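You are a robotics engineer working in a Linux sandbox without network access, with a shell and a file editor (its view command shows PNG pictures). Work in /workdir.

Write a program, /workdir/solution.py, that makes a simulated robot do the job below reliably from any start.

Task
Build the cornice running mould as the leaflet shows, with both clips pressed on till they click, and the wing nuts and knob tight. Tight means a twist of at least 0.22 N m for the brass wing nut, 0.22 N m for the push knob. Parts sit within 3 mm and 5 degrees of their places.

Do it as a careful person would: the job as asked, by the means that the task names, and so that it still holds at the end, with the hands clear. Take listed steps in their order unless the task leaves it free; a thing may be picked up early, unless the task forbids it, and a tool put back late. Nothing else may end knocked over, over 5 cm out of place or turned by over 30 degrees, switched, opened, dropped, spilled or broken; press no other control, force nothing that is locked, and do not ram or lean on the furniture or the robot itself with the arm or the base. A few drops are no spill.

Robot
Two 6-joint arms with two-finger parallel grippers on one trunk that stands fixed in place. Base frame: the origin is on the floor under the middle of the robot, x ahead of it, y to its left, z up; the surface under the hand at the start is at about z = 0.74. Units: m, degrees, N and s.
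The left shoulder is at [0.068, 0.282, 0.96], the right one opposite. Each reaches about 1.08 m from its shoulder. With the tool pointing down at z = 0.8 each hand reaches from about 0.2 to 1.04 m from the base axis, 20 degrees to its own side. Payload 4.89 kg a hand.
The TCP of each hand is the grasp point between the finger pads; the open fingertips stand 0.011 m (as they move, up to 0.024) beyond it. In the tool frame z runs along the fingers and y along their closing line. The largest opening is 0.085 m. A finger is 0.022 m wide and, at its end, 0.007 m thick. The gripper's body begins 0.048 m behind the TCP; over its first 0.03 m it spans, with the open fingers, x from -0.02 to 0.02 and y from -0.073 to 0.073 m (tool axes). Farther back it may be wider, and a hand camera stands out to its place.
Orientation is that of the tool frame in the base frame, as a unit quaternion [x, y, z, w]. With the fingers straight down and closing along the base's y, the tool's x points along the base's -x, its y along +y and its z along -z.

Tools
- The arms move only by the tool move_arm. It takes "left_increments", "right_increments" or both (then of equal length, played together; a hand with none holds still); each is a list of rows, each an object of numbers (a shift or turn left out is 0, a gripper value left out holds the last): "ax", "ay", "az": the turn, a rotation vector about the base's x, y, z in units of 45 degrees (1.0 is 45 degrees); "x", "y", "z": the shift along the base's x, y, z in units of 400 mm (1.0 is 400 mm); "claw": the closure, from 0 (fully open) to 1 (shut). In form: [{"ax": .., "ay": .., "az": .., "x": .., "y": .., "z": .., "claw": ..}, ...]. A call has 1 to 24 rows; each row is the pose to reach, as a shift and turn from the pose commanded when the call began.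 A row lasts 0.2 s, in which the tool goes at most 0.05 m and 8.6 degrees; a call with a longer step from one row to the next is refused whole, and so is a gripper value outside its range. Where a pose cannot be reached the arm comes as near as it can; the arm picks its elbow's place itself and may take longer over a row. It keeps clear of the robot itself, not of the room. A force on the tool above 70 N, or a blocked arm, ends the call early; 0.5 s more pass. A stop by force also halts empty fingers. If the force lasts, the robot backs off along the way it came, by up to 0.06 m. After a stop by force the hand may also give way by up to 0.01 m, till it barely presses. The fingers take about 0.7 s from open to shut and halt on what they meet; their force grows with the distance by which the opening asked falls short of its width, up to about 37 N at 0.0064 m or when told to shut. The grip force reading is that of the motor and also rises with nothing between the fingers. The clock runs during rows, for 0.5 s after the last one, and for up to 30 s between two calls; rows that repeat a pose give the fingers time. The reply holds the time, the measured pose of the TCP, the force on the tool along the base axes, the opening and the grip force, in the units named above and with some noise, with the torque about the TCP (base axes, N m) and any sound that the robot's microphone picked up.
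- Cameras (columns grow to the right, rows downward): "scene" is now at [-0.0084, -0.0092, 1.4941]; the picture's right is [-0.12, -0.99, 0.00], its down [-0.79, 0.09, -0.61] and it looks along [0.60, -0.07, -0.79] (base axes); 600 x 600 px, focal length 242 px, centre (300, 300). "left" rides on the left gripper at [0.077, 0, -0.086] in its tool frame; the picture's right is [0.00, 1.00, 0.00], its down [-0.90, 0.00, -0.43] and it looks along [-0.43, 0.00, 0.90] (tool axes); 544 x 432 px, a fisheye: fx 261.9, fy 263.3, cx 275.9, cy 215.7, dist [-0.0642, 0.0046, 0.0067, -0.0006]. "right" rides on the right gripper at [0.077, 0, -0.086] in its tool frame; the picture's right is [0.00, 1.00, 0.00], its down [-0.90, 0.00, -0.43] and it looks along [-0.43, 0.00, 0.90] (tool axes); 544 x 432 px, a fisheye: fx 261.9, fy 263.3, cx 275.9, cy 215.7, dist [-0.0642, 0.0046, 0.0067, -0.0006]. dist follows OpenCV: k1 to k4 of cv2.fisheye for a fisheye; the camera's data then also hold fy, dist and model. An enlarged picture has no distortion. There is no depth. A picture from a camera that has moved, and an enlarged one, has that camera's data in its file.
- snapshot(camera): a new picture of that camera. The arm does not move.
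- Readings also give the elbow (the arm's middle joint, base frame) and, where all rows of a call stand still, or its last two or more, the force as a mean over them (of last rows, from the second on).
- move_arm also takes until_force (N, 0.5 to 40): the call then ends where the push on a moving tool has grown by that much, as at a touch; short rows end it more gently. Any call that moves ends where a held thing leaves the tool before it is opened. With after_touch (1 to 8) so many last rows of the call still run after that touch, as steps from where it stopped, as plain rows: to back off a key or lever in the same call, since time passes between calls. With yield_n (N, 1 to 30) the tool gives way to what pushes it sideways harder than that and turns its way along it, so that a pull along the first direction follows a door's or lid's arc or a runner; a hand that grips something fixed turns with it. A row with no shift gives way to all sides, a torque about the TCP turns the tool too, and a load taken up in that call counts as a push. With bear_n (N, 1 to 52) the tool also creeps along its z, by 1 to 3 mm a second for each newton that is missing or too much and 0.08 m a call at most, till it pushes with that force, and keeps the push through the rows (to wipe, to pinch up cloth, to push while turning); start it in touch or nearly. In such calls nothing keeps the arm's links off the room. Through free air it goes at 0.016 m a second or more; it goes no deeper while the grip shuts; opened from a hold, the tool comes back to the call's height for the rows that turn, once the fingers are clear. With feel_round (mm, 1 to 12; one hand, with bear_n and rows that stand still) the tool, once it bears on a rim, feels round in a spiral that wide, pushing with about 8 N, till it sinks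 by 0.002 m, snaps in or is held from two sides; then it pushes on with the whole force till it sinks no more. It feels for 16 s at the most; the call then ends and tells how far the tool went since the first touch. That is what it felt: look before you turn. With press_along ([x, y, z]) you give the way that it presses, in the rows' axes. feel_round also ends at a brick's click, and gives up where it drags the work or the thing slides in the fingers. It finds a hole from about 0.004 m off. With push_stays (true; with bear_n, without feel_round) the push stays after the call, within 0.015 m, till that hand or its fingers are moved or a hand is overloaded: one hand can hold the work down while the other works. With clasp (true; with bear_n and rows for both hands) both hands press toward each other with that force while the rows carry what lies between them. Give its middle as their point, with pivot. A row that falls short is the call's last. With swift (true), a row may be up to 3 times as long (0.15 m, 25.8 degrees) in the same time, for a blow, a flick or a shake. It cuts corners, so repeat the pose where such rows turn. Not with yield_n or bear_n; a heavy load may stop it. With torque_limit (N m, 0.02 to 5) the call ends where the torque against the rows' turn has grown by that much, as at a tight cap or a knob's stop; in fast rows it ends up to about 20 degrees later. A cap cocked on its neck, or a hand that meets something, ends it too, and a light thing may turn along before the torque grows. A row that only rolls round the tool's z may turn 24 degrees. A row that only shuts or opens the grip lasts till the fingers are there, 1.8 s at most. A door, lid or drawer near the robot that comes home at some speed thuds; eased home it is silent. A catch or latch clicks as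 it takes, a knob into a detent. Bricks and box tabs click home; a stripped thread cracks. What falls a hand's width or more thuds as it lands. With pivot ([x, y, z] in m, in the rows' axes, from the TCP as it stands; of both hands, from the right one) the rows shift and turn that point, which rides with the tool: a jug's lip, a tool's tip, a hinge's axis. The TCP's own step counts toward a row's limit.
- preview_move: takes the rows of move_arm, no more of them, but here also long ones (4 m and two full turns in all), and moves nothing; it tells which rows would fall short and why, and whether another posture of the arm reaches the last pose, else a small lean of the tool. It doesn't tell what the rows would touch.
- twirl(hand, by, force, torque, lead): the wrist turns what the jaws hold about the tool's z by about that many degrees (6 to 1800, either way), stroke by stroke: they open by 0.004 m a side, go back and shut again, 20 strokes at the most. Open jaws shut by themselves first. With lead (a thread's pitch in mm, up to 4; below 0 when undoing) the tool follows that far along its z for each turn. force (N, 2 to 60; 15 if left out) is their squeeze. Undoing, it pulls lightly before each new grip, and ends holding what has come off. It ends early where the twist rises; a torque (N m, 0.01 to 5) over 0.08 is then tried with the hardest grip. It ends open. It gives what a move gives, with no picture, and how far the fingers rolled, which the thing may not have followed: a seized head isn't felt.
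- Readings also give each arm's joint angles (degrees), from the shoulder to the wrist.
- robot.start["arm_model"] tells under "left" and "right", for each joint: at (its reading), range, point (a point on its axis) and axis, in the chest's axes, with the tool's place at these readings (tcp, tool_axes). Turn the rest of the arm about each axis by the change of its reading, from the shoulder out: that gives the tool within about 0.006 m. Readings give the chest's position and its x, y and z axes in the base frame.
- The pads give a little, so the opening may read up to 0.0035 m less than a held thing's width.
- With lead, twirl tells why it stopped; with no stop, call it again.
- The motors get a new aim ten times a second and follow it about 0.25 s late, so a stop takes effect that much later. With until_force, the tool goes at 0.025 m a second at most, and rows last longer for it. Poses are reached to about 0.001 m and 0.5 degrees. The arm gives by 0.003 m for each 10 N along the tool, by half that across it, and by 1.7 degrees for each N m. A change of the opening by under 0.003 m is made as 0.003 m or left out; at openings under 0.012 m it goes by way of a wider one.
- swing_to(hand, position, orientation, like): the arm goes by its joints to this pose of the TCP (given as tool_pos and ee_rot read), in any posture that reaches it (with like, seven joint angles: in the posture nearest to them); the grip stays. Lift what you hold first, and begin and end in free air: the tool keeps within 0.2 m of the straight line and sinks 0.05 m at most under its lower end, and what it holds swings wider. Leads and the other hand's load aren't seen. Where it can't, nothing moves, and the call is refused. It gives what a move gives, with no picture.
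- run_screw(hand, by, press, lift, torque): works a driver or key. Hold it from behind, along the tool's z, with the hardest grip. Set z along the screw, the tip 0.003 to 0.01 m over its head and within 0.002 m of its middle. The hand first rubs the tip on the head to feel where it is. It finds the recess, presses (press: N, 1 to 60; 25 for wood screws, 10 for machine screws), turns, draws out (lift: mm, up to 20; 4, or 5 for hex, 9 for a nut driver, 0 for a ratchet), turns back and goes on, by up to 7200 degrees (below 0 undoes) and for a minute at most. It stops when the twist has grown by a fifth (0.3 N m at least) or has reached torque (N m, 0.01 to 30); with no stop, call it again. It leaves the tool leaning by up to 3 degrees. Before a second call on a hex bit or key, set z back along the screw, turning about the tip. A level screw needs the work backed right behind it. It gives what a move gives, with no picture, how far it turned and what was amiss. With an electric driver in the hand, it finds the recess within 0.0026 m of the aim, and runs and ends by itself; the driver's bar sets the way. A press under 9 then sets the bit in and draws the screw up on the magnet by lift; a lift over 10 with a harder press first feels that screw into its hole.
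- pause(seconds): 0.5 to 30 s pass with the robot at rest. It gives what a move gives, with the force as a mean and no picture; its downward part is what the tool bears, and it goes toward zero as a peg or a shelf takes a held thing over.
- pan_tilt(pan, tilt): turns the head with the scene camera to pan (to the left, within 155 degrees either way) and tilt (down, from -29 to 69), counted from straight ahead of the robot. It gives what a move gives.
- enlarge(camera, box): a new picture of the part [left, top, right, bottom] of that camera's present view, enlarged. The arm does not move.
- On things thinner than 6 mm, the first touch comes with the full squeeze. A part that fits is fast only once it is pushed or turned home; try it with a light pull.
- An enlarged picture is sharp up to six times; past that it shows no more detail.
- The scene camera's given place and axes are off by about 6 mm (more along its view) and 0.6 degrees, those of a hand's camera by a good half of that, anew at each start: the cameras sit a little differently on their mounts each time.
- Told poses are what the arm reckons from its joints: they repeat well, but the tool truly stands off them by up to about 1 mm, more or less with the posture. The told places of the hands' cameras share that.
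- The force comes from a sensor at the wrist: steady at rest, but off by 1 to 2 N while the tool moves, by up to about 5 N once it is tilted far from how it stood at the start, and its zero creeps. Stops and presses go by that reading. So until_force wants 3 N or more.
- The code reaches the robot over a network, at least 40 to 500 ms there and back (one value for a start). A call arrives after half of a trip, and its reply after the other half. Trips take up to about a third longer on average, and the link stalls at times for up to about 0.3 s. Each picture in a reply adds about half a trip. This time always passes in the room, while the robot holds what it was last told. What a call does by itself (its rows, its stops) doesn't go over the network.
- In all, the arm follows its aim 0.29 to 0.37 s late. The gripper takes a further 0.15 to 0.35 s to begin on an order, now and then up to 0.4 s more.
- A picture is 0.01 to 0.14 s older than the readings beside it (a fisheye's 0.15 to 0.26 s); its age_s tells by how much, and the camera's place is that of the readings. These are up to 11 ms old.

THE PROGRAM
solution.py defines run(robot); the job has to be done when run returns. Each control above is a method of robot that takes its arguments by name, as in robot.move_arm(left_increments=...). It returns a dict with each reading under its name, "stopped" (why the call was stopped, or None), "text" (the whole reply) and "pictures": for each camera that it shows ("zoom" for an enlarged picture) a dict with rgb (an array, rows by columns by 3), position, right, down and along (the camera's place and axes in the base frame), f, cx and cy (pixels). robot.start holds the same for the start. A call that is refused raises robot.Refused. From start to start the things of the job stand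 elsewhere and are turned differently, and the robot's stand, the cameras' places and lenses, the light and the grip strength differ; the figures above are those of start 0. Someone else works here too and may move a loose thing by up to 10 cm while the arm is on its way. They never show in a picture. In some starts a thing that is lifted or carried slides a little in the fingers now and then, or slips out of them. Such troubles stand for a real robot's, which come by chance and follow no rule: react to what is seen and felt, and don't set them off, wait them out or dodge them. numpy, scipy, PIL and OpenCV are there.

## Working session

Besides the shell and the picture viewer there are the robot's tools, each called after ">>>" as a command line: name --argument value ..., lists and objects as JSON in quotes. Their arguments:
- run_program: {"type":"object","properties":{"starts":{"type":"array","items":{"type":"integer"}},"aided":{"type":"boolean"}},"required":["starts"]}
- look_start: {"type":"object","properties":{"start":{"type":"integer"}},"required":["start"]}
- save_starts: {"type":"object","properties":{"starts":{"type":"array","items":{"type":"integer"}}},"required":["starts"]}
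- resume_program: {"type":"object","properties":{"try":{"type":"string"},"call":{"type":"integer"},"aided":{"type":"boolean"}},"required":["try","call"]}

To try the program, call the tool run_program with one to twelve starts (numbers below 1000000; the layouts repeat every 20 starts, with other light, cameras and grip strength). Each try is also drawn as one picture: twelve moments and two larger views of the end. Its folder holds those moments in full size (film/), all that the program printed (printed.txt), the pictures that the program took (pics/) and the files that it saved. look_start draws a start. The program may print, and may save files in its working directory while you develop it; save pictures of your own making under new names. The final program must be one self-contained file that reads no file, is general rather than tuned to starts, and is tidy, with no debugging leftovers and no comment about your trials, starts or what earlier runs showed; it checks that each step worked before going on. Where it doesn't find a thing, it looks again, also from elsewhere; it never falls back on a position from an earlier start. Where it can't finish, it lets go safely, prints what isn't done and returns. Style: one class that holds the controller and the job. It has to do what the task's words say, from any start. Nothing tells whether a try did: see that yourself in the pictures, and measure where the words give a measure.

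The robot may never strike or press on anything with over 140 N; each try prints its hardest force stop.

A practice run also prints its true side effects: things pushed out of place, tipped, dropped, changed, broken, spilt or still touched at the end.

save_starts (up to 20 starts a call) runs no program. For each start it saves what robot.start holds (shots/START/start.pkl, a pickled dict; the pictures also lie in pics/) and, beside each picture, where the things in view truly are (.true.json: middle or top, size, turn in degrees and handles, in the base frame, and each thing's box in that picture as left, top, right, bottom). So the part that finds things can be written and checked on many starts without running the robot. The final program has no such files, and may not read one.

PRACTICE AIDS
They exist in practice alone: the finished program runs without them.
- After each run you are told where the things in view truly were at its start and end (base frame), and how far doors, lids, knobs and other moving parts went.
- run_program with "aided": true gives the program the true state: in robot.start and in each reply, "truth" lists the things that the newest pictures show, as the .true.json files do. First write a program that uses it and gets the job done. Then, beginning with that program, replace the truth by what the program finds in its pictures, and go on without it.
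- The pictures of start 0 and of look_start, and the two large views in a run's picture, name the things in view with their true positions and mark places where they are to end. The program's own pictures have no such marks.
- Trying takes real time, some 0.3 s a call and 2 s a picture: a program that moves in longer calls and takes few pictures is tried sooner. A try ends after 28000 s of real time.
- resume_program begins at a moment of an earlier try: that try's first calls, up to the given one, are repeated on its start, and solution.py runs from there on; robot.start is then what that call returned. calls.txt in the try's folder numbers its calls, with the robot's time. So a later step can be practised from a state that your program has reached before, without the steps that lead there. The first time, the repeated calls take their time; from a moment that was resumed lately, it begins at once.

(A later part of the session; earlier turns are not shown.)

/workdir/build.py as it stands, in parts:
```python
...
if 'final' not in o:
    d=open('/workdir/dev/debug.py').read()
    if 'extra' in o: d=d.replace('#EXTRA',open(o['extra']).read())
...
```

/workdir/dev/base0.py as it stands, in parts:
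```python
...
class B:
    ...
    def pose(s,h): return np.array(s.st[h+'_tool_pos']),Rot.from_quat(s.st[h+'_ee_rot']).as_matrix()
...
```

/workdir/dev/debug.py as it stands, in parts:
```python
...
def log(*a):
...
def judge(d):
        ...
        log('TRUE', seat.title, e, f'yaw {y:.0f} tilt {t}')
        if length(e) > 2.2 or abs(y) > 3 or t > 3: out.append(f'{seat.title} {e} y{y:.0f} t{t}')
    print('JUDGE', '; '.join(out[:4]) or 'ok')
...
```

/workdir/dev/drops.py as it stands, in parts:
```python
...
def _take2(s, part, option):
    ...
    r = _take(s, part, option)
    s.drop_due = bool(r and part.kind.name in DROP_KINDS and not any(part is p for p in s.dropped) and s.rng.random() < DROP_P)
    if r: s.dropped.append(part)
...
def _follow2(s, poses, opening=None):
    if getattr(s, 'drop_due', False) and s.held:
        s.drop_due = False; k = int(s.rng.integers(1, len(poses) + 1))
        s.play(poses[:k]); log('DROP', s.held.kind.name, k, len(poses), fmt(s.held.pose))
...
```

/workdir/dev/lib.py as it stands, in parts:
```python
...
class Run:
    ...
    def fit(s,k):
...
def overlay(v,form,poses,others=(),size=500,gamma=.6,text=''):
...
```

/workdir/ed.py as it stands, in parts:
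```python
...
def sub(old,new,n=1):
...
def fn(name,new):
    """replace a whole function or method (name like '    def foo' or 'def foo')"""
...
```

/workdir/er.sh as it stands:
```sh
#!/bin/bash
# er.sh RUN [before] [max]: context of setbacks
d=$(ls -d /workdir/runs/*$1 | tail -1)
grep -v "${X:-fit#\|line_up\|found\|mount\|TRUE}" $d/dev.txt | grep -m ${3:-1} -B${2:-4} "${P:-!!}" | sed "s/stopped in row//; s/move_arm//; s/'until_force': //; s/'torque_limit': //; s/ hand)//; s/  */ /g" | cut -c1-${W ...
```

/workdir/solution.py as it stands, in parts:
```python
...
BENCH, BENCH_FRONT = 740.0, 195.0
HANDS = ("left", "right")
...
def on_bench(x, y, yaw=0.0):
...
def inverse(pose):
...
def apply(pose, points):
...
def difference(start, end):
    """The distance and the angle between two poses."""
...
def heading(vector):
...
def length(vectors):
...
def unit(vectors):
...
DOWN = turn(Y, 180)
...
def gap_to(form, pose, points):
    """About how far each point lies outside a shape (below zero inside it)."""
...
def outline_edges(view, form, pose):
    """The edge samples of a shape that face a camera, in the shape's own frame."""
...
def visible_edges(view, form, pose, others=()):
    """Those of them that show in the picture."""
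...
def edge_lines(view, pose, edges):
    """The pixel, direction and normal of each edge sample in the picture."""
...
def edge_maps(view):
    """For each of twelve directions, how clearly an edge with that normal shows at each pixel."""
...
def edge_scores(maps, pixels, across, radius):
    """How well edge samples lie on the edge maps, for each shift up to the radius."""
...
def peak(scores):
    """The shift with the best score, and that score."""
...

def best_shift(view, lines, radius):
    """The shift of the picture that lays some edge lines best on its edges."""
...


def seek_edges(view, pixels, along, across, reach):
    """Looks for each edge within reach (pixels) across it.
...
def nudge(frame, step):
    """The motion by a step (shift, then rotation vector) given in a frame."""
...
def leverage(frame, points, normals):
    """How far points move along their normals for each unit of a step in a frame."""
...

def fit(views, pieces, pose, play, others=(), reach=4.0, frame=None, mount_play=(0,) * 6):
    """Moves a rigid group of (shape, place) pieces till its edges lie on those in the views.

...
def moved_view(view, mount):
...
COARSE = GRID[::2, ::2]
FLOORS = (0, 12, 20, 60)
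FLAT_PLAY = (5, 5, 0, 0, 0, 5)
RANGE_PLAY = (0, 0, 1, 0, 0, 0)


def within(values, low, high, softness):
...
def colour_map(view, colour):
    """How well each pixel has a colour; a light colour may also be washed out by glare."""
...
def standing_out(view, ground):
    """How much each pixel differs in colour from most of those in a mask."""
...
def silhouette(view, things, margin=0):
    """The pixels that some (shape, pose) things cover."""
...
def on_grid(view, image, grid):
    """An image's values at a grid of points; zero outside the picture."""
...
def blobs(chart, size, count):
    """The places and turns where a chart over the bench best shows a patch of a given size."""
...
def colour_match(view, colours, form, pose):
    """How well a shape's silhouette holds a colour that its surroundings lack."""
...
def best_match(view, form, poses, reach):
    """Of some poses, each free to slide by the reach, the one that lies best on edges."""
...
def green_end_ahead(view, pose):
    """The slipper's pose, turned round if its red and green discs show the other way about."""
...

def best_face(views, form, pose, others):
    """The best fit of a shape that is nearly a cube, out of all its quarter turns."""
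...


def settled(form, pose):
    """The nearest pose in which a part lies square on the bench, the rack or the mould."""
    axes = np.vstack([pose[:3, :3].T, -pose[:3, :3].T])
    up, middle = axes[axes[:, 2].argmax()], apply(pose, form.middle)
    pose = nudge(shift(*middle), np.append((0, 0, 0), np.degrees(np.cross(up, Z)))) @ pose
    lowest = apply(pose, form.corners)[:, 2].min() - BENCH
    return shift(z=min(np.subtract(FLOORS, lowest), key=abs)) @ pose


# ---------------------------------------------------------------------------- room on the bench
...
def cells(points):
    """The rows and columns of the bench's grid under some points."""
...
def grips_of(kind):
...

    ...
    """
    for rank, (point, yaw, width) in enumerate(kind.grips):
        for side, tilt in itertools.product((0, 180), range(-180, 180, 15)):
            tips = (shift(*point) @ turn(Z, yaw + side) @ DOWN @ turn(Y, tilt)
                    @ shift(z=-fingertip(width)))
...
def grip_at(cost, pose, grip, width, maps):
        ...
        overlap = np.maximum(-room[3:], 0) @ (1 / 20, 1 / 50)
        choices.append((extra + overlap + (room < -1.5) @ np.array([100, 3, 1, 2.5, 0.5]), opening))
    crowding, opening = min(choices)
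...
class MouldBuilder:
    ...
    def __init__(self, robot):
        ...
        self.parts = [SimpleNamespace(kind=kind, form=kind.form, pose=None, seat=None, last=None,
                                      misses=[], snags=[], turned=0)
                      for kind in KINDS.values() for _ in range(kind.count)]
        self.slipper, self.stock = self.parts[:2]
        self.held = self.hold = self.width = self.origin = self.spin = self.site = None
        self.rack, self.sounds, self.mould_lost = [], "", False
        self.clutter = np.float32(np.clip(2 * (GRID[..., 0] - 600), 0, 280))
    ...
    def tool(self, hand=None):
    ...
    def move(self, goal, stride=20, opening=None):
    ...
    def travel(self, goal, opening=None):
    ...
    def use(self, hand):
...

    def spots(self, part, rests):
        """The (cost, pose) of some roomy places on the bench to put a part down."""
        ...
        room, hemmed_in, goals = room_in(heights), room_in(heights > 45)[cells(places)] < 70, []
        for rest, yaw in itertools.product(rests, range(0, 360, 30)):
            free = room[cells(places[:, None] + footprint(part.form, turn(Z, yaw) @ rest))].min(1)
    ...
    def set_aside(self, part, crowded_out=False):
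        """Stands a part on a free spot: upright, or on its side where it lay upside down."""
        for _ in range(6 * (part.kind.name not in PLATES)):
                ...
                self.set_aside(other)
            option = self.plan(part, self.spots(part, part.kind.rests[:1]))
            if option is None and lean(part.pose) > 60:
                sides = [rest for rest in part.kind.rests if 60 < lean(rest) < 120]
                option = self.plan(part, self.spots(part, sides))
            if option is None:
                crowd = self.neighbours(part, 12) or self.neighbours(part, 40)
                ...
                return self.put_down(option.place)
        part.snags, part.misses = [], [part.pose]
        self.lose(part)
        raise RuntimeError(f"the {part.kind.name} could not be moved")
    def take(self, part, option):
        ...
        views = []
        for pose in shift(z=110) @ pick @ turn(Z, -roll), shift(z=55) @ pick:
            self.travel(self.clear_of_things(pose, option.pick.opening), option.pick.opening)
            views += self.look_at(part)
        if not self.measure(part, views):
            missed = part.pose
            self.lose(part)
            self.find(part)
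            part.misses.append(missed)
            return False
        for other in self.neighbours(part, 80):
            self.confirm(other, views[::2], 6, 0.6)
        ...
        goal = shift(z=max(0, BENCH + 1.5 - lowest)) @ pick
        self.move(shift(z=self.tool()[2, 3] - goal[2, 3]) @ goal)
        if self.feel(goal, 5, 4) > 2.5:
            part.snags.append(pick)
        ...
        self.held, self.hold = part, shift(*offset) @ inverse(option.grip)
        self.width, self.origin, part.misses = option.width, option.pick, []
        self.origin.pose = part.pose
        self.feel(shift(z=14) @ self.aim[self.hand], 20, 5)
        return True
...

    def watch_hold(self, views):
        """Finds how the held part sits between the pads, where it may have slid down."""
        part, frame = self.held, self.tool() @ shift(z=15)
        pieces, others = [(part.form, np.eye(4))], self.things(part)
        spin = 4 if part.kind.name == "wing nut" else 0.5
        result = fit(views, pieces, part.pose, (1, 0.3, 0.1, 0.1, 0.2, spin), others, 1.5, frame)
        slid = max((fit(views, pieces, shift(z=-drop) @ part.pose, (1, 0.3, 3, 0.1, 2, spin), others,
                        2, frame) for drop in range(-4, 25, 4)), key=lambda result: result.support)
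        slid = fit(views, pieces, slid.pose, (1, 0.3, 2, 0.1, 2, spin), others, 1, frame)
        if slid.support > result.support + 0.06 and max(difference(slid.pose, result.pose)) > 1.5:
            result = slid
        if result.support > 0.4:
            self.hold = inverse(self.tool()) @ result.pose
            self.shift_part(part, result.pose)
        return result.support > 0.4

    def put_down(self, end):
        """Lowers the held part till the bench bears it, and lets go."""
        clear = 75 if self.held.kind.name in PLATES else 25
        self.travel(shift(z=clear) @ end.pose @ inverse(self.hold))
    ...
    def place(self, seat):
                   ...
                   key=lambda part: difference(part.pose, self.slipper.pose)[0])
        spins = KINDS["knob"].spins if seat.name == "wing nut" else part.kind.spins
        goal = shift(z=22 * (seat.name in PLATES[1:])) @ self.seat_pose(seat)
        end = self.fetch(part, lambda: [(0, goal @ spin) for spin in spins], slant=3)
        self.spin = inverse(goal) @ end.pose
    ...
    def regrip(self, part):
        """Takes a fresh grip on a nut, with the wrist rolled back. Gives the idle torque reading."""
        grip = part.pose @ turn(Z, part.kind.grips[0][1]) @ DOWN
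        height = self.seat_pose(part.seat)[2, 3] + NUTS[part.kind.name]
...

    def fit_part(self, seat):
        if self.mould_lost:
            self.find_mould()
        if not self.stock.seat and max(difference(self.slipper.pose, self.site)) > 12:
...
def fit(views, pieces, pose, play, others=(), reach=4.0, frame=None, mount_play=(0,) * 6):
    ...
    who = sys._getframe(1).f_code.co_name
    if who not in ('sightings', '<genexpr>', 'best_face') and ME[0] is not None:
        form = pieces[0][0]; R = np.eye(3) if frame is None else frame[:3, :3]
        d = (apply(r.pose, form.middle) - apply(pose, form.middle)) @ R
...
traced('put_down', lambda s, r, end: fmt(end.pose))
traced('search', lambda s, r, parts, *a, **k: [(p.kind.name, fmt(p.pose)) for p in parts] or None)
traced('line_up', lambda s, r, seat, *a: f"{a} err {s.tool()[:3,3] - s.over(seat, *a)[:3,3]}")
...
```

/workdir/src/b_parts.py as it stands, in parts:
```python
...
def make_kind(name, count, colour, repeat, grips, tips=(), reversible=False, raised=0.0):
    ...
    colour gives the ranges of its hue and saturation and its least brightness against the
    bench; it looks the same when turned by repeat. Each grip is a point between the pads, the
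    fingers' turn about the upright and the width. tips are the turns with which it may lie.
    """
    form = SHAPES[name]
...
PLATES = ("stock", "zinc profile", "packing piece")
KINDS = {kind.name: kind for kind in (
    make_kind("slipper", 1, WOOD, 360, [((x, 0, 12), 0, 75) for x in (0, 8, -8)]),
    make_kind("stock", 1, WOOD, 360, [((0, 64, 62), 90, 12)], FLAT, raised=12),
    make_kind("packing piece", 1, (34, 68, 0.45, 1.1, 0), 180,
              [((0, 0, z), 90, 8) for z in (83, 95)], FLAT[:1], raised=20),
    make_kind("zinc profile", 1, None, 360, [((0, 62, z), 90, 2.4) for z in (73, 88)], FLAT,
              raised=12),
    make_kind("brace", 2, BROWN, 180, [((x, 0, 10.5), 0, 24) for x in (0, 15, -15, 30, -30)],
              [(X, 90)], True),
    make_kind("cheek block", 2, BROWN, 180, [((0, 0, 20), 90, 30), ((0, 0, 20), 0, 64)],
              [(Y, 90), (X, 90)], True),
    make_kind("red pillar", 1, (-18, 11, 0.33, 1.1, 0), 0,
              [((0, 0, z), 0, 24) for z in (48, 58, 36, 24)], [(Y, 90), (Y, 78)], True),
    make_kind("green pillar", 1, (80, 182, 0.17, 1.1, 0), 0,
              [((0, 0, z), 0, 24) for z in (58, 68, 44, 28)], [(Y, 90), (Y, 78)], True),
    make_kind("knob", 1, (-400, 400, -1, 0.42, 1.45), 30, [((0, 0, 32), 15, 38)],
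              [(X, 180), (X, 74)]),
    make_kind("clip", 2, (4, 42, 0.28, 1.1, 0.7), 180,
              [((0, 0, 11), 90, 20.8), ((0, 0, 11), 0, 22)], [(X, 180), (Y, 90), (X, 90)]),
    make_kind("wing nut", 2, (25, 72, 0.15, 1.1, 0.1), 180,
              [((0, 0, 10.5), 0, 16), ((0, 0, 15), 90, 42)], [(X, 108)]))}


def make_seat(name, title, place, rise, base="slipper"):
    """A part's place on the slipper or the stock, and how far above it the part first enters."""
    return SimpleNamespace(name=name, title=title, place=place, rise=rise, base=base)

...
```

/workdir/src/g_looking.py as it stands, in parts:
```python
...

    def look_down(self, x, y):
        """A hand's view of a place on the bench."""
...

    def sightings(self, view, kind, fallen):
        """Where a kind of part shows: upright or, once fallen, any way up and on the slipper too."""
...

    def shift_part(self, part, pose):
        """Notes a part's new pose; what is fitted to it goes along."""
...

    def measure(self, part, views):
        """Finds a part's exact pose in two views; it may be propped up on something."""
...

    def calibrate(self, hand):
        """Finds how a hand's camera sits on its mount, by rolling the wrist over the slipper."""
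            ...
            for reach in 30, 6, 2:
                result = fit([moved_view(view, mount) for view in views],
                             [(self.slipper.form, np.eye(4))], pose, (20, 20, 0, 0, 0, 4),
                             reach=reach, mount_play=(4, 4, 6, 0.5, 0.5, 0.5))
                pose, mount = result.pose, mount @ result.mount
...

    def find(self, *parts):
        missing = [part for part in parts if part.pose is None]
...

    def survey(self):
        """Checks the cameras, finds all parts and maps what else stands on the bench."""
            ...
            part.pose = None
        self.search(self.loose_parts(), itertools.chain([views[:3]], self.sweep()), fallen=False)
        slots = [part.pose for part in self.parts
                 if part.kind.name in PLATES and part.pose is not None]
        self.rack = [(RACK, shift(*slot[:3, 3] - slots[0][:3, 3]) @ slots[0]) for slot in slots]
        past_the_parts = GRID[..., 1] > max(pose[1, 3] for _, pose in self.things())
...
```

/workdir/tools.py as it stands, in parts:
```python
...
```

View /workdir/tmp/a.png

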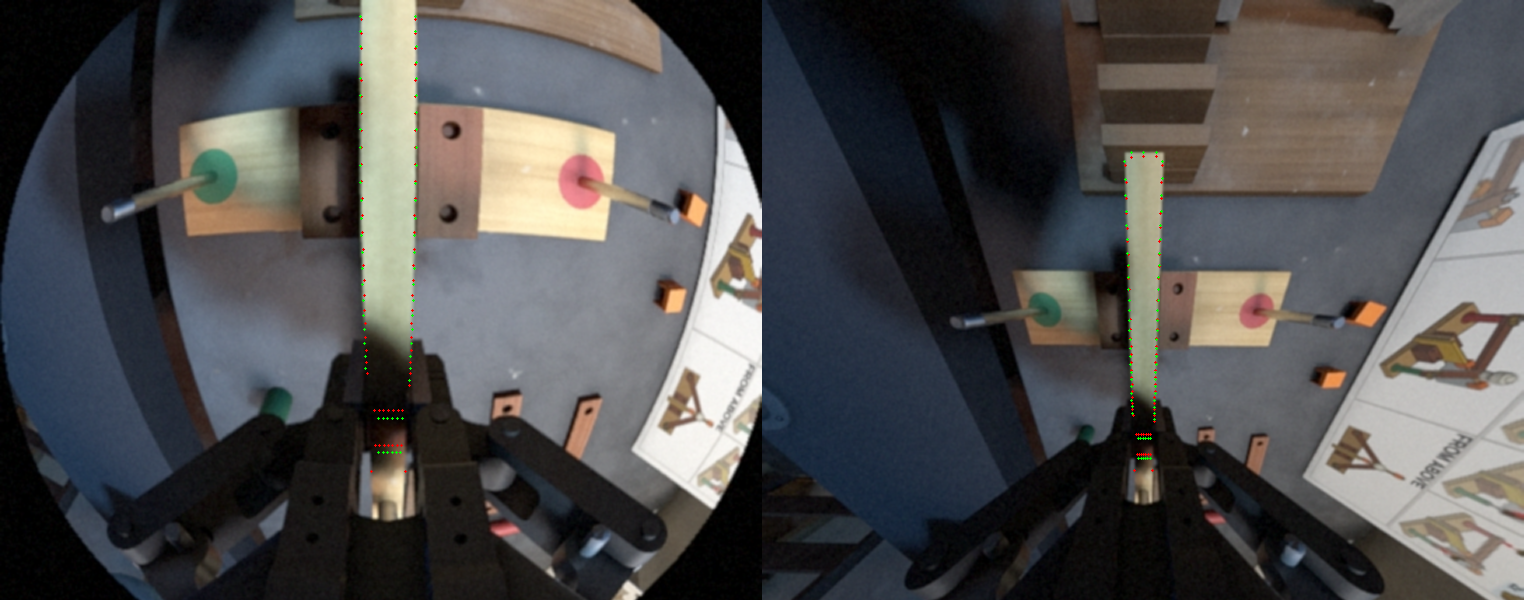

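```bash
cd /workdir && export X='fit#\|line_up\|found\|mount\|TRU' W=140; P="could not be moved" ./er.sh 020_start39 6 3 | sed 's/^\[[0-9]* [0-9]*s\]//' | head -16; echo; P="could not be moved" ./er.sh 020_start28 6 3 | sed 's/^\[[0-9]* [0-9]*s\]//'; echo; grep "search.*wing\|plan wing" runs/020_start31/dev.txt | head -8 | cut -c1-140; grep "measure wing" runs/020_start31/dev.txt | sed -n 4,9p | cut -c1-110
```

```text
 {3} (378.7,62.6,108.9 y6.1 l15.1) F[0.5, -0.7, -0.1] M[0.07, 0.08, 0.0] o20.6 11 (left: touch 
 {22.0} (378.3,74.6,97.9 y6.0 l0.2) F[0.2, -0.2, 1.5] M[0.01, 0.03, 0.0] o20.6 11 (left: touch {'heard': 'snap'}
 STEP outer clip
 plan clip (514.8,321.9,10.4 y139.0 l90.2) -> None
 plan clip (514.8,321.9,10.4 y139.0 l90.2) -> None
 plan clip (514.8,321.9,10.4 y139.0 l90.2) -> None
 !! set_aside the clip could not be moved (378.1,73.9,147.7 y5.6 l0.1) 
 STEP outer clip
 search [('clip', '(512.7,309.7,0.0 y60.3 l0.0)')]
 plan clip (512.7,309.7,0.0 y60.3 l0.0) -> None
 plan clip (512.7,309.7,0.0 y60.3 l0.0) -> None
 !! set_aside the clip could not be moved (560.1,-169.6,390.5 y-0.1 l0.0) 
 STEP outer clip
 search [('clip', '(502.9,314.7,10.9 y60.4 l90.7)')]
 plan clip (502.9,314.7,10.9 y60.4 l90.7) -> None
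 plan clip (502.9,314.7,10.9 y60.4 l90.7) -> None

 plan clip (501.4,82.8,0.0 y-150.2 l0.0) -> left c4.0 w20.8 o43 (501.4,82.8,26.3 y-60.2 l0.0) (502.0,84.0,26.3 y-30.0 l0.0)
 take clip False o42.8
 plan clip (492.2,77.5,10.8 y120.0 l90.0) -> left c9.3 w20.8 o43 (515.1,90.7,26.2 y30.0 l45.0) (502.0,99.4,26.4 y-90.0 l45.0)
 take clip False o42.8
 plan clip (501.1,82.7,0.0 y-149.9 l0.0) -> left c4.0 w20.8 o43 (501.1,82.7,26.3 y-59.9 l0.0) (502.0,84.0,26.3 y-30.0 l0.0)
 take clip False o42.8
 !! set_aside the clip could not be moved (501.0,82.5,80.9 y-59.6 l0.3) 
--
 STEP green side's brace
 search [('brace', '(520.5,-173.7,11.9 y10.1 l88.9)')]
 plan brace (520.5,-173.7,11.9 y10.1 l88.9) -> None
 plan brace (520.5,-173.7,11.9 y10.1 l88.9) -> None
 plan brace (520.5,-173.7,11.9 y10.1 l88.9) -> None
 plan wing nut (514.3,-195.7,0.0 y-0.1 l0.0) -> None
 !! set_aside the wing nut could not be moved (557.1,-193.6,209.9 y0.1 l0.3) 
 STEP green side's brace
 search [('wing nut', '(439.8,-517.2,11.7 y-90.2 l112.0)')]
 plan brace (520.5,-173.7,11.9 y10.1 l88.9) -> None
 plan brace (520.5,-173.7,11.9 y10.1 l88.9) -> None
 plan brace (520.5,-173.7,11.9 y10.1 l88.9) -> None
 !! set_aside the brace could not be moved (540.0,360.4,209.9 y-0.1 l0.2) 

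[51 106s]  search [('stock', '(371.0,259.5,12.0 y-90.0 l0.0)'), ('packing piece', '(369.1,379.6,12.0 y88.9 l0.0)'), ('zinc profile', '(370.9
[151 273s]  plan wing nut (338.1,2.2,0.0 y72.7 l0.0) -> left c5.5 w42 o64 (338.1,2.2,28.3 y-17.3 l0.0) (320.0,84.0,28.3 y-30.0 l0.0)
[188 335s]  search [('wing nut', '(342.9,41.5,10.1 y48.6 l102.7)')]
[861 1266s]  plan wing nut (342.9,41.5,10.1 y48.6 l102.7) -> None
[861 1266s]  plan wing nut (342.9,41.5,10.1 y48.6 l102.7) -> None
[863 1266s]  plan wing nut (342.9,41.5,10.1 y48.6 l102.7) -> left c5.1 w42 o51 (353.6,32.4,23.4 y-41.4 l2.5) (322.8,37.1,22.9 y-60.0 l3.0)
[885 1301s]  search [('wing nut', '(345.4,39.8,10.7 y37.5 l106.2)')]
[885 1301s]  plan wing nut (345.4,39.8,10.7 y37.5 l106.2) -> None
[869 1273s]    fit#401 measure wing nut s0.40/0.31 n620 d[-0.8 -0.1  4.2] r[-3.3 -3.  -1.2]
[869 1273s]    fit#402 measure wing nut s0.43/0.34 n620 d[ 0.2 -0.6 -2. ] r[-1.4 -2.6  1.2]
[869 1273s]    fit#403 measure wing nut s0.48/0.41 n620 d[ 0.9 -0.3  0. ] r[-0.  -0.  -0.9]
[894 1314s]    fit#404 measure wing nut s0.34/0.27 n620 d[-0.8  1.7 -7.3] r[-3.7 -2.5  1.9]
[894 1314s]    fit#405 measure wing nut s0.34/0.27 n620 d[-0.8  0.4  2.1] r[-0.6  0.2 -0.2]
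[894 1314s]    fit#406 measure wing nut s0.34/0.23 n624 d[-0.4 -0.6  0. ] r[-0.   0.   1.2]
```

```bash
cd /workdir && for r in runs/020_*; do echo -n "${r#*start}: "; grep "DROP\|slipped out" $r/dev.txt | sed 's/.*DROP \([a-z ]*\) [0-9].*/D:\1/; s/.*the \(.*\) slipped.*/s/' | paste -s -d' '; done; grep -h "left the tool" runs/0{17,18,19,20}_*/dev.txt | cut -c1-75; grep -n "DROP clip" -A3 runs/020_start28/dev.txt | cut -c1-100 | head -3; grep -B40 -m1 "clip could not be moved" runs/020_start28/dev.txt | grep "measure clip" | tail -6 | cut -c1-100
```

```text
21: D:red pillar D:brace s D:wing nut s D:wing nut s
26: D:clip s D:cheek block D:red pillar s
28: D:clip s D:cheek block s D:brace s D:brace s
31: D:brace s D:slipper s D:wing nut s D:cheek block D:clip s D:green pillar s s
36: D:cheek block s D:clip s D:brace s s
37: D:slipper s D:cheek block s D:clip s D:clip s D:red pillar s D:brace s
38: D:cheek block s D:cheek block s D:red pillar s D:brace s D:wing nut s
39: D:cheek block s D:cheek block s D:clip s
[82 140s]   move_arm {} (284.2,112.7,62.4 y-51.1 l0.1) F[-0.5, -0.6, -0.1] 
stopped in row 11 (left hand): the held thing left the tool; the commanded 
[186 357s]   move_arm {} (337.1,-194.4,97.5 y34.7 l0.1) F[0.0, 0.0, 0.5] M[
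[105 204s]   move_arm {} (279.3,66.0,103.8 y-90.0 l0.3) F[-0.3, -0.1, 0.3] 
[50 114s]   move_arm {} (488.0,16.5,46.2 y1.6 l0.3) F[-0.6, 0.7, -0.4] M[-0
[773 1143s]   move_arm {} (440.9,-240.6,162.8 y50.1 l0.2) F[-0.9, -0.5, 0.7
[555 852s]   move_arm {'until_force': 20} (531.7,-87.3,39.9 y50.4 l45.1) F[
84:[47 109s] DROP clip 2 7 (488.5,16.0,20.0 y1.6 l0.2)
85-[50 114s]   move_arm {} (488.0,16.5,46.2 y1.6 l0.3) F[-0.6, 0.7, -0.4] M[-0.09, -0.09, 0.02] o0.0
86-[50 114s]    TRUTH [0.267, 0.087, 0.751] -132.0 0
[379 614s]    fit#188 measure clip s0.71/0.38 n328 d[-0.6  0.   1.7] r[-0.5  1.2  0.7]
[379 614s]    fit#189 measure clip s0.71/0.39 n328 d[0. 0. 0.] r[-0.   0.   0.1]
[379 614s]    fit#190 measure clip s0.64/0.14 n324 d[ 0.  -0.1  0. ] r[-0.  -0.   0.3]
[387 624s]    fit#192 measure clip s0.55/0.48 n536 d[ 0.2 -0.1 -0.6] r[0.9 0.3 1.1]
[387 624s]    fit#193 measure clip s0.55/0.47 n536 d[ 0.  -0.  -0.1] r[0.  0.1 0.2]
[387 624s]    fit#194 measure clip s0.54/0.46 n536 d[-0.1  0.1  0. ] r[-0. -0.  0.]
```

```bash
cd /workdir/dev && python3 - <<'E'
from lib import *
R=Run('020_start28'); ims=[]
for k in (190,194):
    f=R.fit(k)
    for v in f.views[1::2]: ims.append(overlay(v,f.form,[(f.pose,(0,255,0))],f.others,330,.6,str(k)))
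    res=[]
    for spin in Rotation.create_group("O").as_rotvec(degrees=True):
        t=f.pose@shift(*f.form.middle)@turn(spin)@shift(*-f.form.middle)
        r=fit(f.views,[(f.form,np.eye(4))],t,FLAT_PLAY,f.others,1.5,mount_play=RANGE_PLAY); res.append((round(r.support,3),r.count,round(lean(r.pose)),r.pose[:3,2].round(1).tolist(),abs(r.pose[:3,0]).round(1).tolist()))
    print(*sorted(res)[::-2][:4],sep='\n')
cv2.imwrite('/workdir/tmp/a.png',np.hstack(ims))
E
```

```text
(np.float64(0.682), 202, 0, [0.0, 0.0, 1.0], [0.9, 0.5, 0.0])
(np.float64(0.653), 212, 90, [0.9, 0.5, -0.0], [0.0, 0.0, 1.0])
(np.float64(0.646), 324, 90, [0.9, 0.5, -0.0], [0.5, 0.9, 0.0])
(np.float64(0.631), 274, 180, [-0.0, -0.0, -1.0], [0.5, 0.9, 0.0])
(np.float64(0.798), 658, 90, [0.9, 0.5, 0.0], [0.5, 0.9, 0.0])
(np.float64(0.718), 514, 0, [0.0, -0.0, 1.0], [0.5, 0.9, 0.0])
(np.float64(0.662), 658, 180, [-0.0, 0.0, -1.0], [0.5, 0.9, 0.0])
(np.float64(0.581), 632, 90, [-0.9, -0.5, -0.0], [0.5, 0.9, 0.0])
```

View /workdir/tmp/a.png

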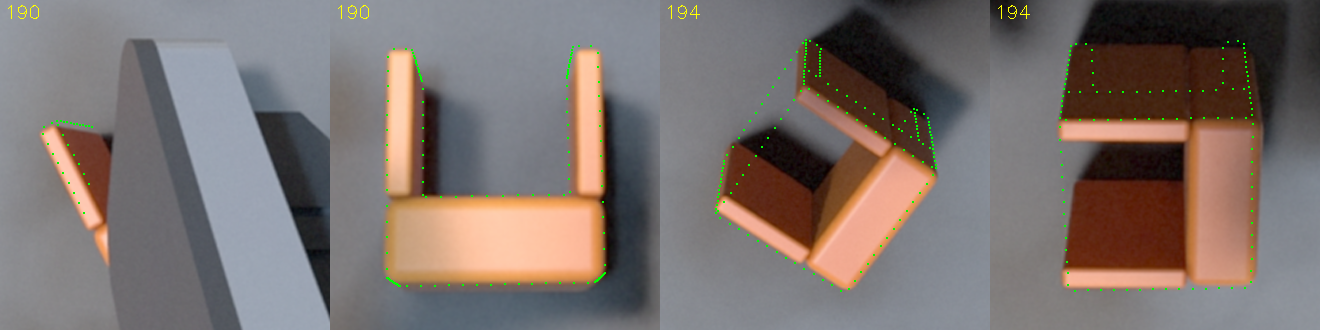

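```bash
cd /workdir && python3 - <<'E'
from ed import *
# ---- kinds: general grips, rests
sub('''    bench; it looks the same when turned by repeat. Each grip is a point between the pads, the
    fingers' turn about the upright and the width. tips are the turns with which it may lie.''','''    bench; it looks the same when turned by repeat. Each grip is a point between the pads, the
    rotation vector that takes y to their closing line, and the width. tips are the turns with
    which it may lie.''')
s=open('src/b_parts.py').read()
a=s.index('KINDS = {kind.name'); b=s.index('def make_seat')
s=s[:a]+'''KINDS = {kind.name: kind for kind in (
    make_kind("slipper", 1, WOOD, 360, [((x, 0, 12), 0 * Z, 75) for x in (0, 8, -8)]),
    make_kind("stock", 1, WOOD, 360, [((0, 64, 62), 90 * Z, 12)], FLAT, raised=12),
    make_kind("packing piece", 1, (34, 68, 0.45, 1.1, 0), 180,
              [((0, 0, z), 90 * Z, 8) for z in (83, 95)], FLAT[:1], raised=20),
    make_kind("zinc profile", 1, None, 360, [((0, 62, z), 90 * Z, 2.4) for z in (73, 88)], FLAT,
              raised=12),
    make_kind("brace", 2, BROWN, 180,
              [((x, 0, 10.5), 0 * Z, 24) for x in (0, 15, -15, 30, -30)]
              + [((x, 12, 5), 90 * X, 10) for x in (0, 30, -30)], [(X, 55), (X, 90)], True),
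    make_kind("cheek block", 2, BROWN, 180, [((0, 0, 20), 90 * Z, 30), ((0, 0, 20), 0 * Z, 64)],
              [(Y, 90), (X, 90)], True),
    make_kind("red pillar", 1, (-18, 11, 0.33, 1.1, 0), 0,
              [((0, 0, z), 0 * Z, 24) for z in (48, 58, 36, 24)], [(Y, 90), (Y, 78)], True),
    make_kind("green pillar", 1, (80, 182, 0.17, 1.1, 0), 0,
              [((0, 0, z), 0 * Z, 24) for z in (58, 68, 44, 28)], [(Y, 90), (Y, 78)], True),
    make_kind("knob", 1, (-400, 400, -1, 0.42, 1.45), 30, [((0, 0, 32), 15 * Z, 38)],
              [(turn(Z, 15)[:3, 1], 74), (X, 180)]),
    make_kind("clip", 2, (4, 42, 0.28, 1.1, 0.7), 180,
              [((0, 0, 11), 90 * Z, 20.8), ((0, 0, 11), 0 * Z, 22)], [(Y, 90), (X, 90), (X, 180)]),
    make_kind("wing nut", 2, (25, 72, 0.15, 1.1, 0.1), 180,
              [((0, 0, 10.5), 0 * Z, 16), ((0, 0, 12), 90 * Z, 42)], [(X, 90), (X, 180)]))}


'''+s[b:]
open('src/b_parts.py','w').write(s)
sub('''    for rank, (point, yaw, width) in enumerate(kind.grips):''','''    for rank, (point, across, width) in enumerate(kind.grips):''')
sub('''shift(*point) @ turn(Z, yaw + side) @ DOWN''','''shift(*point) @ turn(across) @ turn(Z, side) @ DOWN''')
sub('''turn(Z, part.kind.grips[0][1])''','''turn(part.kind.grips[0][1])''')
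sub("(room < -1.5) @","(room < -2) @")
# ---- sightings
fn("def sightings", '''
def rated(view, form, poses, reach, colours, known):
    """The score and the fitted pose of the likeliest of some poses of a shape in a view."""
    pose, tilt = best_match(view, form, poses, reach), 8 * (lean(poses[0]) > 1)
    result = fit([view], form, pose, (4, 4, 0, tilt, tilt, 6), known, 2, mount_play=MOUNT_PLAY)
    shown = result.count / max(len(outline_edges(view, form, result.pose)), 1)
    match = max(colour_match(view, colours, form, result.pose), 0)
    return result.support * (match * min(shown, 1)) ** 0.5, result.pose


def sightings(view, kind, rests, colours, known):
    """The (score, pose) of each place in a view that looks like a kind of part."""
    found = []
    for rest in rests:
        size = np.ptp(apply(rest, kind.form.corners), axis=0)
        grid = COARSE + Z * np.median(apply(rest, kind.form.solids[0])[:, 2])
        chart = on_grid(view, colours, grid) * (unit(view.pose[:3, 3] - grid)[..., 2] > 0.68)
        span = 360 if lean(rest) > 1 else max(kind.repeat, 1)
        turns = np.arange(0, span, 15 if size.max() < 50 else 10)
        if size.max() > 100:
            turns = np.add.outer(np.arange(0, span, 180), np.arange(-6, 7) * 360 / size.max())
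        for x, y, yaw in blobs(chart, size[:2], 4 + int(400 / size.max())):
            poses = [on_bench(x, y, yaw + angle) @ rest for angle in turns.ravel()]
            found.append(rated(view, kind.form, poses, 8 + 0.12 * size.max(), colours, known))
    return found
''')
sub("RANGE_PLAY = (0, 0, 1, 0, 0, 0)\n","RANGE_PLAY = (0, 0, 1, 0, 0, 0)\nMOUNT_PLAY = (3, 3, 6, 0, 0, 0)\n")
fn("def best_face", '''
def evidence(result):
    """How much a fit explains: the edges found count for it, those missed against it."""
    return result.count * (result.support - 0.45)


def best_face(views, form, pose, others):
    """The best fit of a shape that is nearly a cube, out of all its quarter turns."""
    fits = []
    for spin in Rotation.create_group("O").as_rotvec(degrees=True):
        turned = pose @ shift(*form.middle) @ turn(spin) @ shift(*-form.middle)
        fits.append(fit(views, form, turned, FLAT_PLAY, others, 1.5, mount_play=RANGE_PLAY))
    return max(fits, key=lambda result: evidence(result) + 8 * (lean(result.pose) < 5)
               - difference(pose, result.pose)[1] / 30)


def measured(views, kind, pose, others):
    """A part's exact pose by views from two sides; it may be propped up on something."""
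    rough = fit(views, kind.form, pose, (8, 8, 8, 6, 6, 8), others, 12)
    free = fit(views, kind.form, rough.pose, (4, 4, 4, 4, 4, 6), others, 3)
    flat = fit(views, kind.form, settled(kind.form, free.pose), FLAT_PLAY, others, 2,
               mount_play=RANGE_PLAY)
    if kind.name == "clip":
        flat = best_face(views, kind.form, flat.pose, others)
    propped = max(difference(flat.pose, free.pose)) > 4.5 and free.support > flat.support + 0.05
    return free if propped else flat
''')
fn("def settled", '''
def settled(form, pose):
    """The nearest pose in which a part lies square, on the bench or a board where one is near."""
    axes = np.vstack([pose[:3, :3].T, -pose[:3, :3].T])
    up, middle = axes[axes[:, 2].argmax()], apply(pose, form.middle)
    pose = nudge(shift(*middle), np.append((0, 0, 0), np.degrees(np.cross(up, Z)))) @ pose
    rise = min(np.add(FLOORS, BENCH - apply(pose, form.corners)[:, 2].min()), key=abs)
    return shift(z=rise * (rise > -6)) @ pose
''')
sub("FLOORS = (0, 12, 20, 60)","FLOORS = (0, 12, 20)")
# ---- fit takes one shape
fn("def best_shift", '''
def best_shift(view, pixels, across, radius):
    """The shift of the picture that lays some edge samples best on its edges."""
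    rows, columns = np.mgrid[-radius:radius + 1, -radius:radius + 1]
    nearness = 1 - 0.15 * (rows ** 2 + columns ** 2) / radius ** 2
    scores = cv2.GaussianBlur(edge_scores(edge_maps(view), pixels, across, radius), (0, 0), 0.8)
    return peak(scores * nearness)[0]
''')
fn("def fit", '''
def fit(views, form, pose, play, others=(), reach=4.0, frame=None, mount_play=(0,) * 6):
    """Moves a shape till its edges lie on those in the views.

    play tells how far the shape may be off along and about the axes of the frame (level, at
    its middle, if left out). With mount_play, the camera's place on its mount is fitted too.
    Gives the pose, the mount's correction, and the number of edge samples and their share found.
    """
    if frame is None:
        frame = shift(*apply(pose, form.middle))
    scale = np.concatenate([play, mount_play])
    state, start, mount = np.zeros(12), pose, np.eye(4)
    for stage, width in enumerate((3, 3, 2.5, 2, 1.5, 1.5)):
        normal, pull, found = np.eye(12), -state, []
        moved = [moved_view(view, mount) for view in views]
        if stage in (0, 2):
            shown = [visible_edges(view, form, pose, others) for view in moved]
        for view, edges in zip(moved, shown):
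            if not len(edges):
                continue
            points = apply(pose, edges[:, 0])
            pixels, along, across = edge_lines(view, pose, edges)
            density = view.focal[0] / length(points - view.pose[:3, 3])
            grain = max(1.0, 0.25 * np.median(density))
            if stage == 0:
                pixels += best_shift(view, pixels, across, int(reach * np.median(density)) + 1)
            span = width * grain
            planes, offset, clarity = seek_edges(view, pixels, along, across, span)
            normals = planes @ view.pose[:3, :3].T * density[:, None]
            miss = ((points - view.pose[:3, 3]) * normals).sum(1)
            rates = scale * np.hstack([leverage(frame, points, normals),
                                       -leverage(view.pose, points, normals)])
            weight = clarity ** 2 / (1 + (offset / (0.5 * span)) ** 2) ** 2 / span ** 2
            normal += rates.T @ (rates * weight[:, None])
            pull -= rates.T @ (weight * miss)
            found.append(clarity * np.exp(-0.5 * (offset / grain) ** 2))
        state = state + np.linalg.solve(normal, pull)
        pose = nudge(frame, (state * scale)[:6]) @ start
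        mount = nudge(np.eye(4), (state * scale)[6:])
    count = sum(map(len, found))
    return SimpleNamespace(pose=pose, mount=mount, count=count,
                           support=sum(map(sum, found)) / max(count, 20),
                           weakest=min((share.mean() for share in found), default=0))
''')
sub('''def fit(views, pieces, pose, play, others=(), reach=4.0, frame=None, mount_play=(0,) * 6):
    r = _fit(views, pieces,''','''def fit(views, form, pose, play, others=(), reach=4.0, frame=None, mount_play=(0,) * 6):
    r = _fit(views, form,''')
sub("form = pieces[0][0]; R","R"); sub("('sightings', '<genexpr>', 'best_face')","('rated', 'zinc_sightings', '<genexpr>', 'best_face')")
s=open('src/g_looking.py').read()
a=s.index('    def look_down'); b=s.index('    def shift_part')
s=s[:a]+'''    def look_down(self, x, y, roll=0):
        """A hand's view of a place on the bench."""
        self.use(HANDS[int(y < 0)] if abs(y) > 100 else self.hand)
        base = self.arms[self.hand].points[0, :2]
        way = np.clip((x, y), (220, -420), (570, 420)) - base
        above = on_bench(*base + unit(way) * max(length(way), 320), heading(way) + roll)
        self.travel(self.clear_of_things(shift(z=170 if roll else 210) @ above @ DOWN,
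                                         FULL_OPENING), FULL_OPENING)
        return self.look()

    def sweep(self):
        """Views of the whole bench from close by, one after the other."""
        for side in -1, 1:
            for x, y in (360, 330), (330, 110), (520, 110), (540, 360):
                yield [self.look_down(x, y * side)]

    def outlooks(self, part):
        """Groups of views: of where a part was last, of the whole bench, and from close by."""
        if part.last is not None:
            yield [self.look_down(*part.last[:2] + (30, 0))]
        yield self.overview()[:3]
        yield from self.sweep()

    def lose(self, part):
        part.last, part.pose, part.seat = apply(part.pose, part.form.middle), None, None

    def sightings(self, view, kind, fallen):
        """Where a kind of part shows: upright or, once fallen, any way up and on the mould too."""
        if kind.name == "zinc profile":
            return self.zinc_sightings(view)
        colours = colour_map(view, kind.colour) * (1 - silhouette(view, view.covers, 1))
        if kind.name == "slipper":
            return [(score, green_end_ahead(view, pose))
                    for score, pose in sightings(view, kind, kind.rests, colours, ())]
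        others = self.things(self.slipper)[len(self.rack):]
        slipper = self.things(*self.parts[1:])[len(self.rack):]
        colours *= 1 - silhouette(view, [thing for thing in others if thing[0] is kind.form], 1)
        apart = colours * (1 - silhouette(view, others, 1))
        rests = kind.rests if fallen or "pillar" in kind.name else kind.rests[:1]
        found = sightings(view, kind, rests, apart * (1 - silhouette(view, slipper, 1)),
                          others + slipper)
        board = silhouette(view, slipper) > silhouette(view, others + view.covers)
        if fallen and board.any():
            apart *= standing_out(view, board) * silhouette(view, slipper, 12)
            found += sightings(view, kind, [shift(z=20) @ rest for rest in rests], apart, others)
        if fallen and kind.name == self.seat.name:
            for rise in 0, 8, self.seat.rise:
                poses = [self.seat_pose(self.seat) @ shift(z=rise) @ spin
                         for spin in self.seat.spins]
                found.append(rated(view, kind.form, poses, 4, colours, others + slipper))
        return found

    def zinc_sightings(self, view):
        """The zinc has the bench's colour: it is sought by its edges alone, along the rack."""
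        slots = [at for form, at in self.things() if form is RACK or form is self.stock.form][:1]
        form, found = SHAPES["zinc profile"], []
        for slot, aside in itertools.product(slots, (-120, -90, -60, -30, 30, 60, 90, 120)):
            pose = best_match(view, form, [slot @ shift(aside)], 16)
            result = fit([view], form, pose, FLAT_PLAY, self.things(), 2, mount_play=MOUNT_PLAY)
            found.append((result.support * min(1, result.count / 100), result.pose))
        return found

    def likely_places(self, views, kind, fallen=True):
        """The (score, middle, pose) of the sightings in some views, the best first."""
        places = []
        for score, pose in (found for view in views for found in self.sightings(view, kind, fallen)):
            middle = apply(pose, kind.form.middle)
            places.append((score * (0.7 if self.clutter[cells(middle)] > 60 and fallen else 1),
                           middle, pose))
        return sorted(places, key=lambda place: -place[0])

    def recognise(self, views, parts):
        """Gives a pose to those of some parts that show clearly. Tells whether all have one."""
        for kind in KINDS.values():
            missing = [part for part in parts if part.kind is kind and part.pose is None]
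            for score, middle, pose in self.likely_places(views * bool(missing), kind, False):
                if missing and score > 0.55 and all(gap_to(form, at, [middle])[0] > 8
                                                    for form, at in self.things()
                                                    if form is kind.form):
                    missing.pop().pose = pose
        return all(part.pose is not None for part in parts)

    def examine(self, part, middle, pose):
        """Looks at a likely place of a part from two sides, and keeps the pose that fits best."""
        views = []
        for roll in -45, 45:
            view = self.look_down(*middle[:2], roll)
            views += [view, self.zoom(view, middle, 2 * part.form.radius + 70)]
        guesses = [guess for _, near, guess in self.likely_places(views[::2], part.kind)
                   if length(near - middle) < 35][:6]
        best = max((measured(views, part.kind, guess, self.things()) for guess in [pose] + guesses),
                   key=evidence)
        if best.support > 0.52 and best.weakest > 0.3:
            part.pose = best.pose

    def search(self, part):
        """Looks for a lost part from ever more sides, and at last examines unlikely places too."""
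        places, tried = [], []
        for views in itertools.chain(self.outlooks(part), [[]]):
            places += self.likely_places(views, part.kind)
            least, most = (0.45, 4) if views else (0.25, 8)
            for score, middle, pose in sorted(places, key=lambda place: -place[0]):
                if part is self.slipper:
                    part.pose = pose if score > least + 0.13 else None
                elif score > least and len(tried) < most and all(
                        length(middle - other) > 25 for other in tried):
                    tried.append(middle)
                    self.examine(part, middle, pose)
                if part.pose is not None:
                    return
        raise RuntimeError(f"the {part.kind.name} is nowhere to be seen")

    def find(self, *parts):
        for part in parts:
            if part.pose is None:
                self.search(part)

    def confirm(self, part, views, reach, least=0.55):
        """Corrects a part's pose by some views, if it shows in them about where it should be."""
        result = fit(views, part.form, part.pose, FLAT_PLAY, self.things(part), reach,
                     mount_play=RANGE_PLAY)
        if result.support > least:
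            self.shift_part(part, result.pose)
        return result.support > least

'''+s[b:]
a=s.index('    def measure'); b=s.index('    def calibrate'); s=s[:a]+s[b:]
a=s.rindex('    def find'); b=s.index('    def survey'); s=s[:a]+s[b:]
open('src/g_looking.py','w').write(s)
sub('''                result = fit([moved_view(view, mount) for view in views],
                             [(self.slipper.form, np.eye(4))], pose, (20, 20, 0, 0, 0, 4),
                             reach=reach, mount_play=(4, 4, 6, 0.5, 0.5, 0.5))''','''                result = fit([moved_view(view, mount) for view in views], self.slipper.form, pose,
                             (20, 20, 0, 0, 0, 4), reach=reach, mount_play=(4, 4, 6, 0.5, 0.5, 0.5))''')
sub("[(self.slipper.form, np.eye(4))]","self.slipper.form")
sub('''        self.search(self.loose_parts(), itertools.chain([views[:3]], self.sweep()), fallen=False)
''','''        for outlook in itertools.chain([views[:3]], self.sweep()):
            if self.recognise(outlook, self.parts):
                break
        self.clutter = np.minimum(self.clutter, 60) + np.maximum(self.clutter - 70, 0)
        self.find(*self.parts)
''')
sub('''        slots = [part.pose for part in self.parts
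                 if part.kind.name in PLATES and part.pose is not None]
''','''        slots = [part.pose for part in self.parts if part.kind.name in PLATES]
''')
sub('''    return SimpleNamespace(name=name, title=title, place=place, rise=rise, base=base)''','''    spins = KINDS["knob" if name == "wing nut" else name].spins
    return SimpleNamespace(name=name, title=title, place=place, rise=rise, base=base, spins=spins)''')
sub('''        spins = KINDS["knob"].spins if seat.name == "wing nut" else part.kind.spins
''','')
sub("for spin in spins], slant=3)","for spin in seat.spins], slant=3)")
sub('''    def fit_part(self, seat):
''','''    def fit_part(self, seat):
        self.seat = seat
''')
sub('''self.rack, self.sounds, self.mould_lost = [], "", False''','''self.seat, self.rack, self.sounds, self.mould_lost = SEATS[0], [], "", False''')
sub("misses=[], snags","snags")
sub('''        part.snags, part.misses = [], [part.pose]
''','''        part.snags = []
''')
sub('''            option = self.plan(part, self.spots(part, part.kind.rests[:1]))
            if option is None and lean(part.pose) > 60:
                sides = [rest for rest in part.kind.rests if 60 < lean(rest) < 120]
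                option = self.plan(part, self.spots(part, sides))
''','''            options = (self.plan(part, self.spots(part, rest)) for rest in part.kind.rests
                       if lean(rest) < lean(part.pose) + 20)
            option = next(filter(None, options), None)
''')
sub('''"""Stands a part on a free spot: upright, or on its side where it lay upside down."""''','''"""Puts a part on a free spot, as nearly upright as one grip allows."""''')
sub("def spots(self, part, rests)","def spots(self, part, rest)")
sub("for rest, yaw in itertools.product(rests, range(0, 360, 30)):","for yaw in range(0, 360, 30):")
sub('''        for pose in shift(z=110) @ pick @ turn(Z, -roll), shift(z=55) @ pick:
''','''        for pose in pick @ shift(z=-110) @ turn(Z, -roll), pick @ shift(z=-55):
''')
sub('''        if not self.measure(part, views):
            missed = part.pose
            self.lose(part)
            self.find(part)
            part.misses.append(missed)
            return False
''','''        result = measured(views, part.kind, part.pose, self.things(part))
        if result.support < 0.5 or result.weakest < 0.38:
            part.snags.append(pick)
            self.lose(part)
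            return False
        self.shift_part(part, result.pose)
''')
sub('''        self.move(shift(z=self.tool()[2, 3] - goal[2, 3]) @ goal)
''','''        above = shift(z=self.tool()[2, 3] - goal[2, 3]) @ goal
        if lean(goal @ DOWN) > 5:
            self.travel(self.clear_of_things(above, option.pick.opening))
        else:
            self.move(above)
''')
sub("self.width, self.origin, part.misses = option.width, option.pick, []","self.width, self.origin, part.snags = option.width, option.pick, []")
fn("    def watch_hold", '''
    def watch_hold(self, views):
        """Finds how the held part sits between the pads, where it may have slid down or swung."""
        part, others, frame = self.held, self.things(self.held), self.tool() @ shift(z=15)
        spin = 4 if part.kind.name == "wing nut" else 0.5
        result = fit(views, part.form, part.pose, (1, 0.3, 0.1, 0.1, 0.2, spin), others, 1.5, frame)
        slid = max((fit(views, part.form, shift(z=-drop) @ part.pose, (1, 0.3, 3, 0.1, 2, spin),
                        others, 2, frame) for drop in range(-4, 25, 4)),
                   key=lambda result: result.support)
        slid = fit(views, part.form, slid.pose, (1, 0.3, 2, 0.1, 2, spin), others, 1, frame)
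        was, now = (pose @ inverse(part.pose) @ frame for pose in (result.pose, slid.pose))
        way, swing = difference(was, now)
        sunk = self.sunk + was[2, 3] - now[2, 3]
        if slid.support > result.support + 0.06 and sunk > -1 and (way > 1.5 or swing > 2.2):
            result, self.sunk = slid, sunk
        if result.support > 0.4:
            self.hold = inverse(self.tool()) @ result.pose
            self.shift_part(part, result.pose)
''')
sub('''        self.origin.pose = part.pose
''','''        self.origin.pose, self.sunk = part.pose, 0.0
''')
sub("self.held = self.hold = self.width = self.origin","self.held = self.hold = self.width = self.sunk = self.origin")
sub("traced('search', lambda s, r, parts, *a, **k: [(p.kind.name, fmt(p.pose)) for p in parts] or None)","traced('search', lambda s, r, p: f'{p.kind.name} {fmt(p.pose)}')\ntraced('examine', lambda s, r, p, m, pose: f'{p.kind.name} {fmt(pose)} -> {fmt(p.pose)}')")
E
grep -n "pieces\|misses\|self.measure\|accept" src/*.py; python3 build.py && python3 -m pyflakes solution.py 2>/dev/null | head
```

```text
(no output)
```

```bash
cd /workdir && python3 - <<'E'
from ed import *
sub('''        self.clutter = np.minimum(self.clutter, 60) + np.maximum(self.clutter - 70, 0)
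''','')
sub('''            places.append((score * (0.7 if self.clutter[cells(middle)] > 60 and fallen else 1),
                           middle, pose))
''','''            on_clutter = self.site is not None and self.clutter[cells(middle)] > 60
            places.append((score * (0.7 if on_clutter else 1), middle, pose))
''')
E
sed -i "s/^DROP_P, DROP_KINDS = .*/DROP_P = {'cheek block': .2, 'clip': .5, 'red pillar': .4, 'green pillar': .4, 'brace': .5, 'wing nut': 1, 'knob': 1, 'slipper': .2}/; s/part.kind.name in DROP_KINDS and //; s/< DROP_P)/< DROP_P.get(part.kind.name, 0))/; s/k = int(s.rng.integers(1, len(poses) + 1))/k = int(s.rng.integers(min(3, len(poses)), len(poses) + 1))/" dev/drops.py
python3 - <<'E'
import re
s=open('/workdir/dev/debug.py').read()
s=s.replace("or t > 3: out","or (min(t, 180 - t) if len(KINDS[seat.name].twins) > len(KINDS[seat.name].spins) else t) > 3: out").replace("length(e) > 2.2","length(e) > 2.6").replace("out[:4]","out[:2]")
open('/workdir/dev/debug.py','w').write(s)
E
cat >> dev/drops.py <<'E'
import builtins
def print(*a, **k):
    if 'file' in k or not str(a[0]).startswith('Setback'): builtins.print(*a, **k)
    else: log(*a)
E
cat > sb.sh <<'E'
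#!/bin/bash
# sb.sh BATCH: drops and setbacks per run
for r in /workdir/runs/$1_*; do echo -n "${r#*start}: "; grep "DROP\|Setback" $r/dev.txt | sed 's/.*DROP \([a-z ]*\) [0-9].*/D:\1/; s/.*Setback: the .* slipped.*/s/; s/.*Setback: the //' | uniq -c | sed 's/^ *1 //; s/^ *//' | paste -s -d'|'; done
E
chmod +x sb.sh; python3 build.py extra=dev/drops.py
```

```text
(no output)
```

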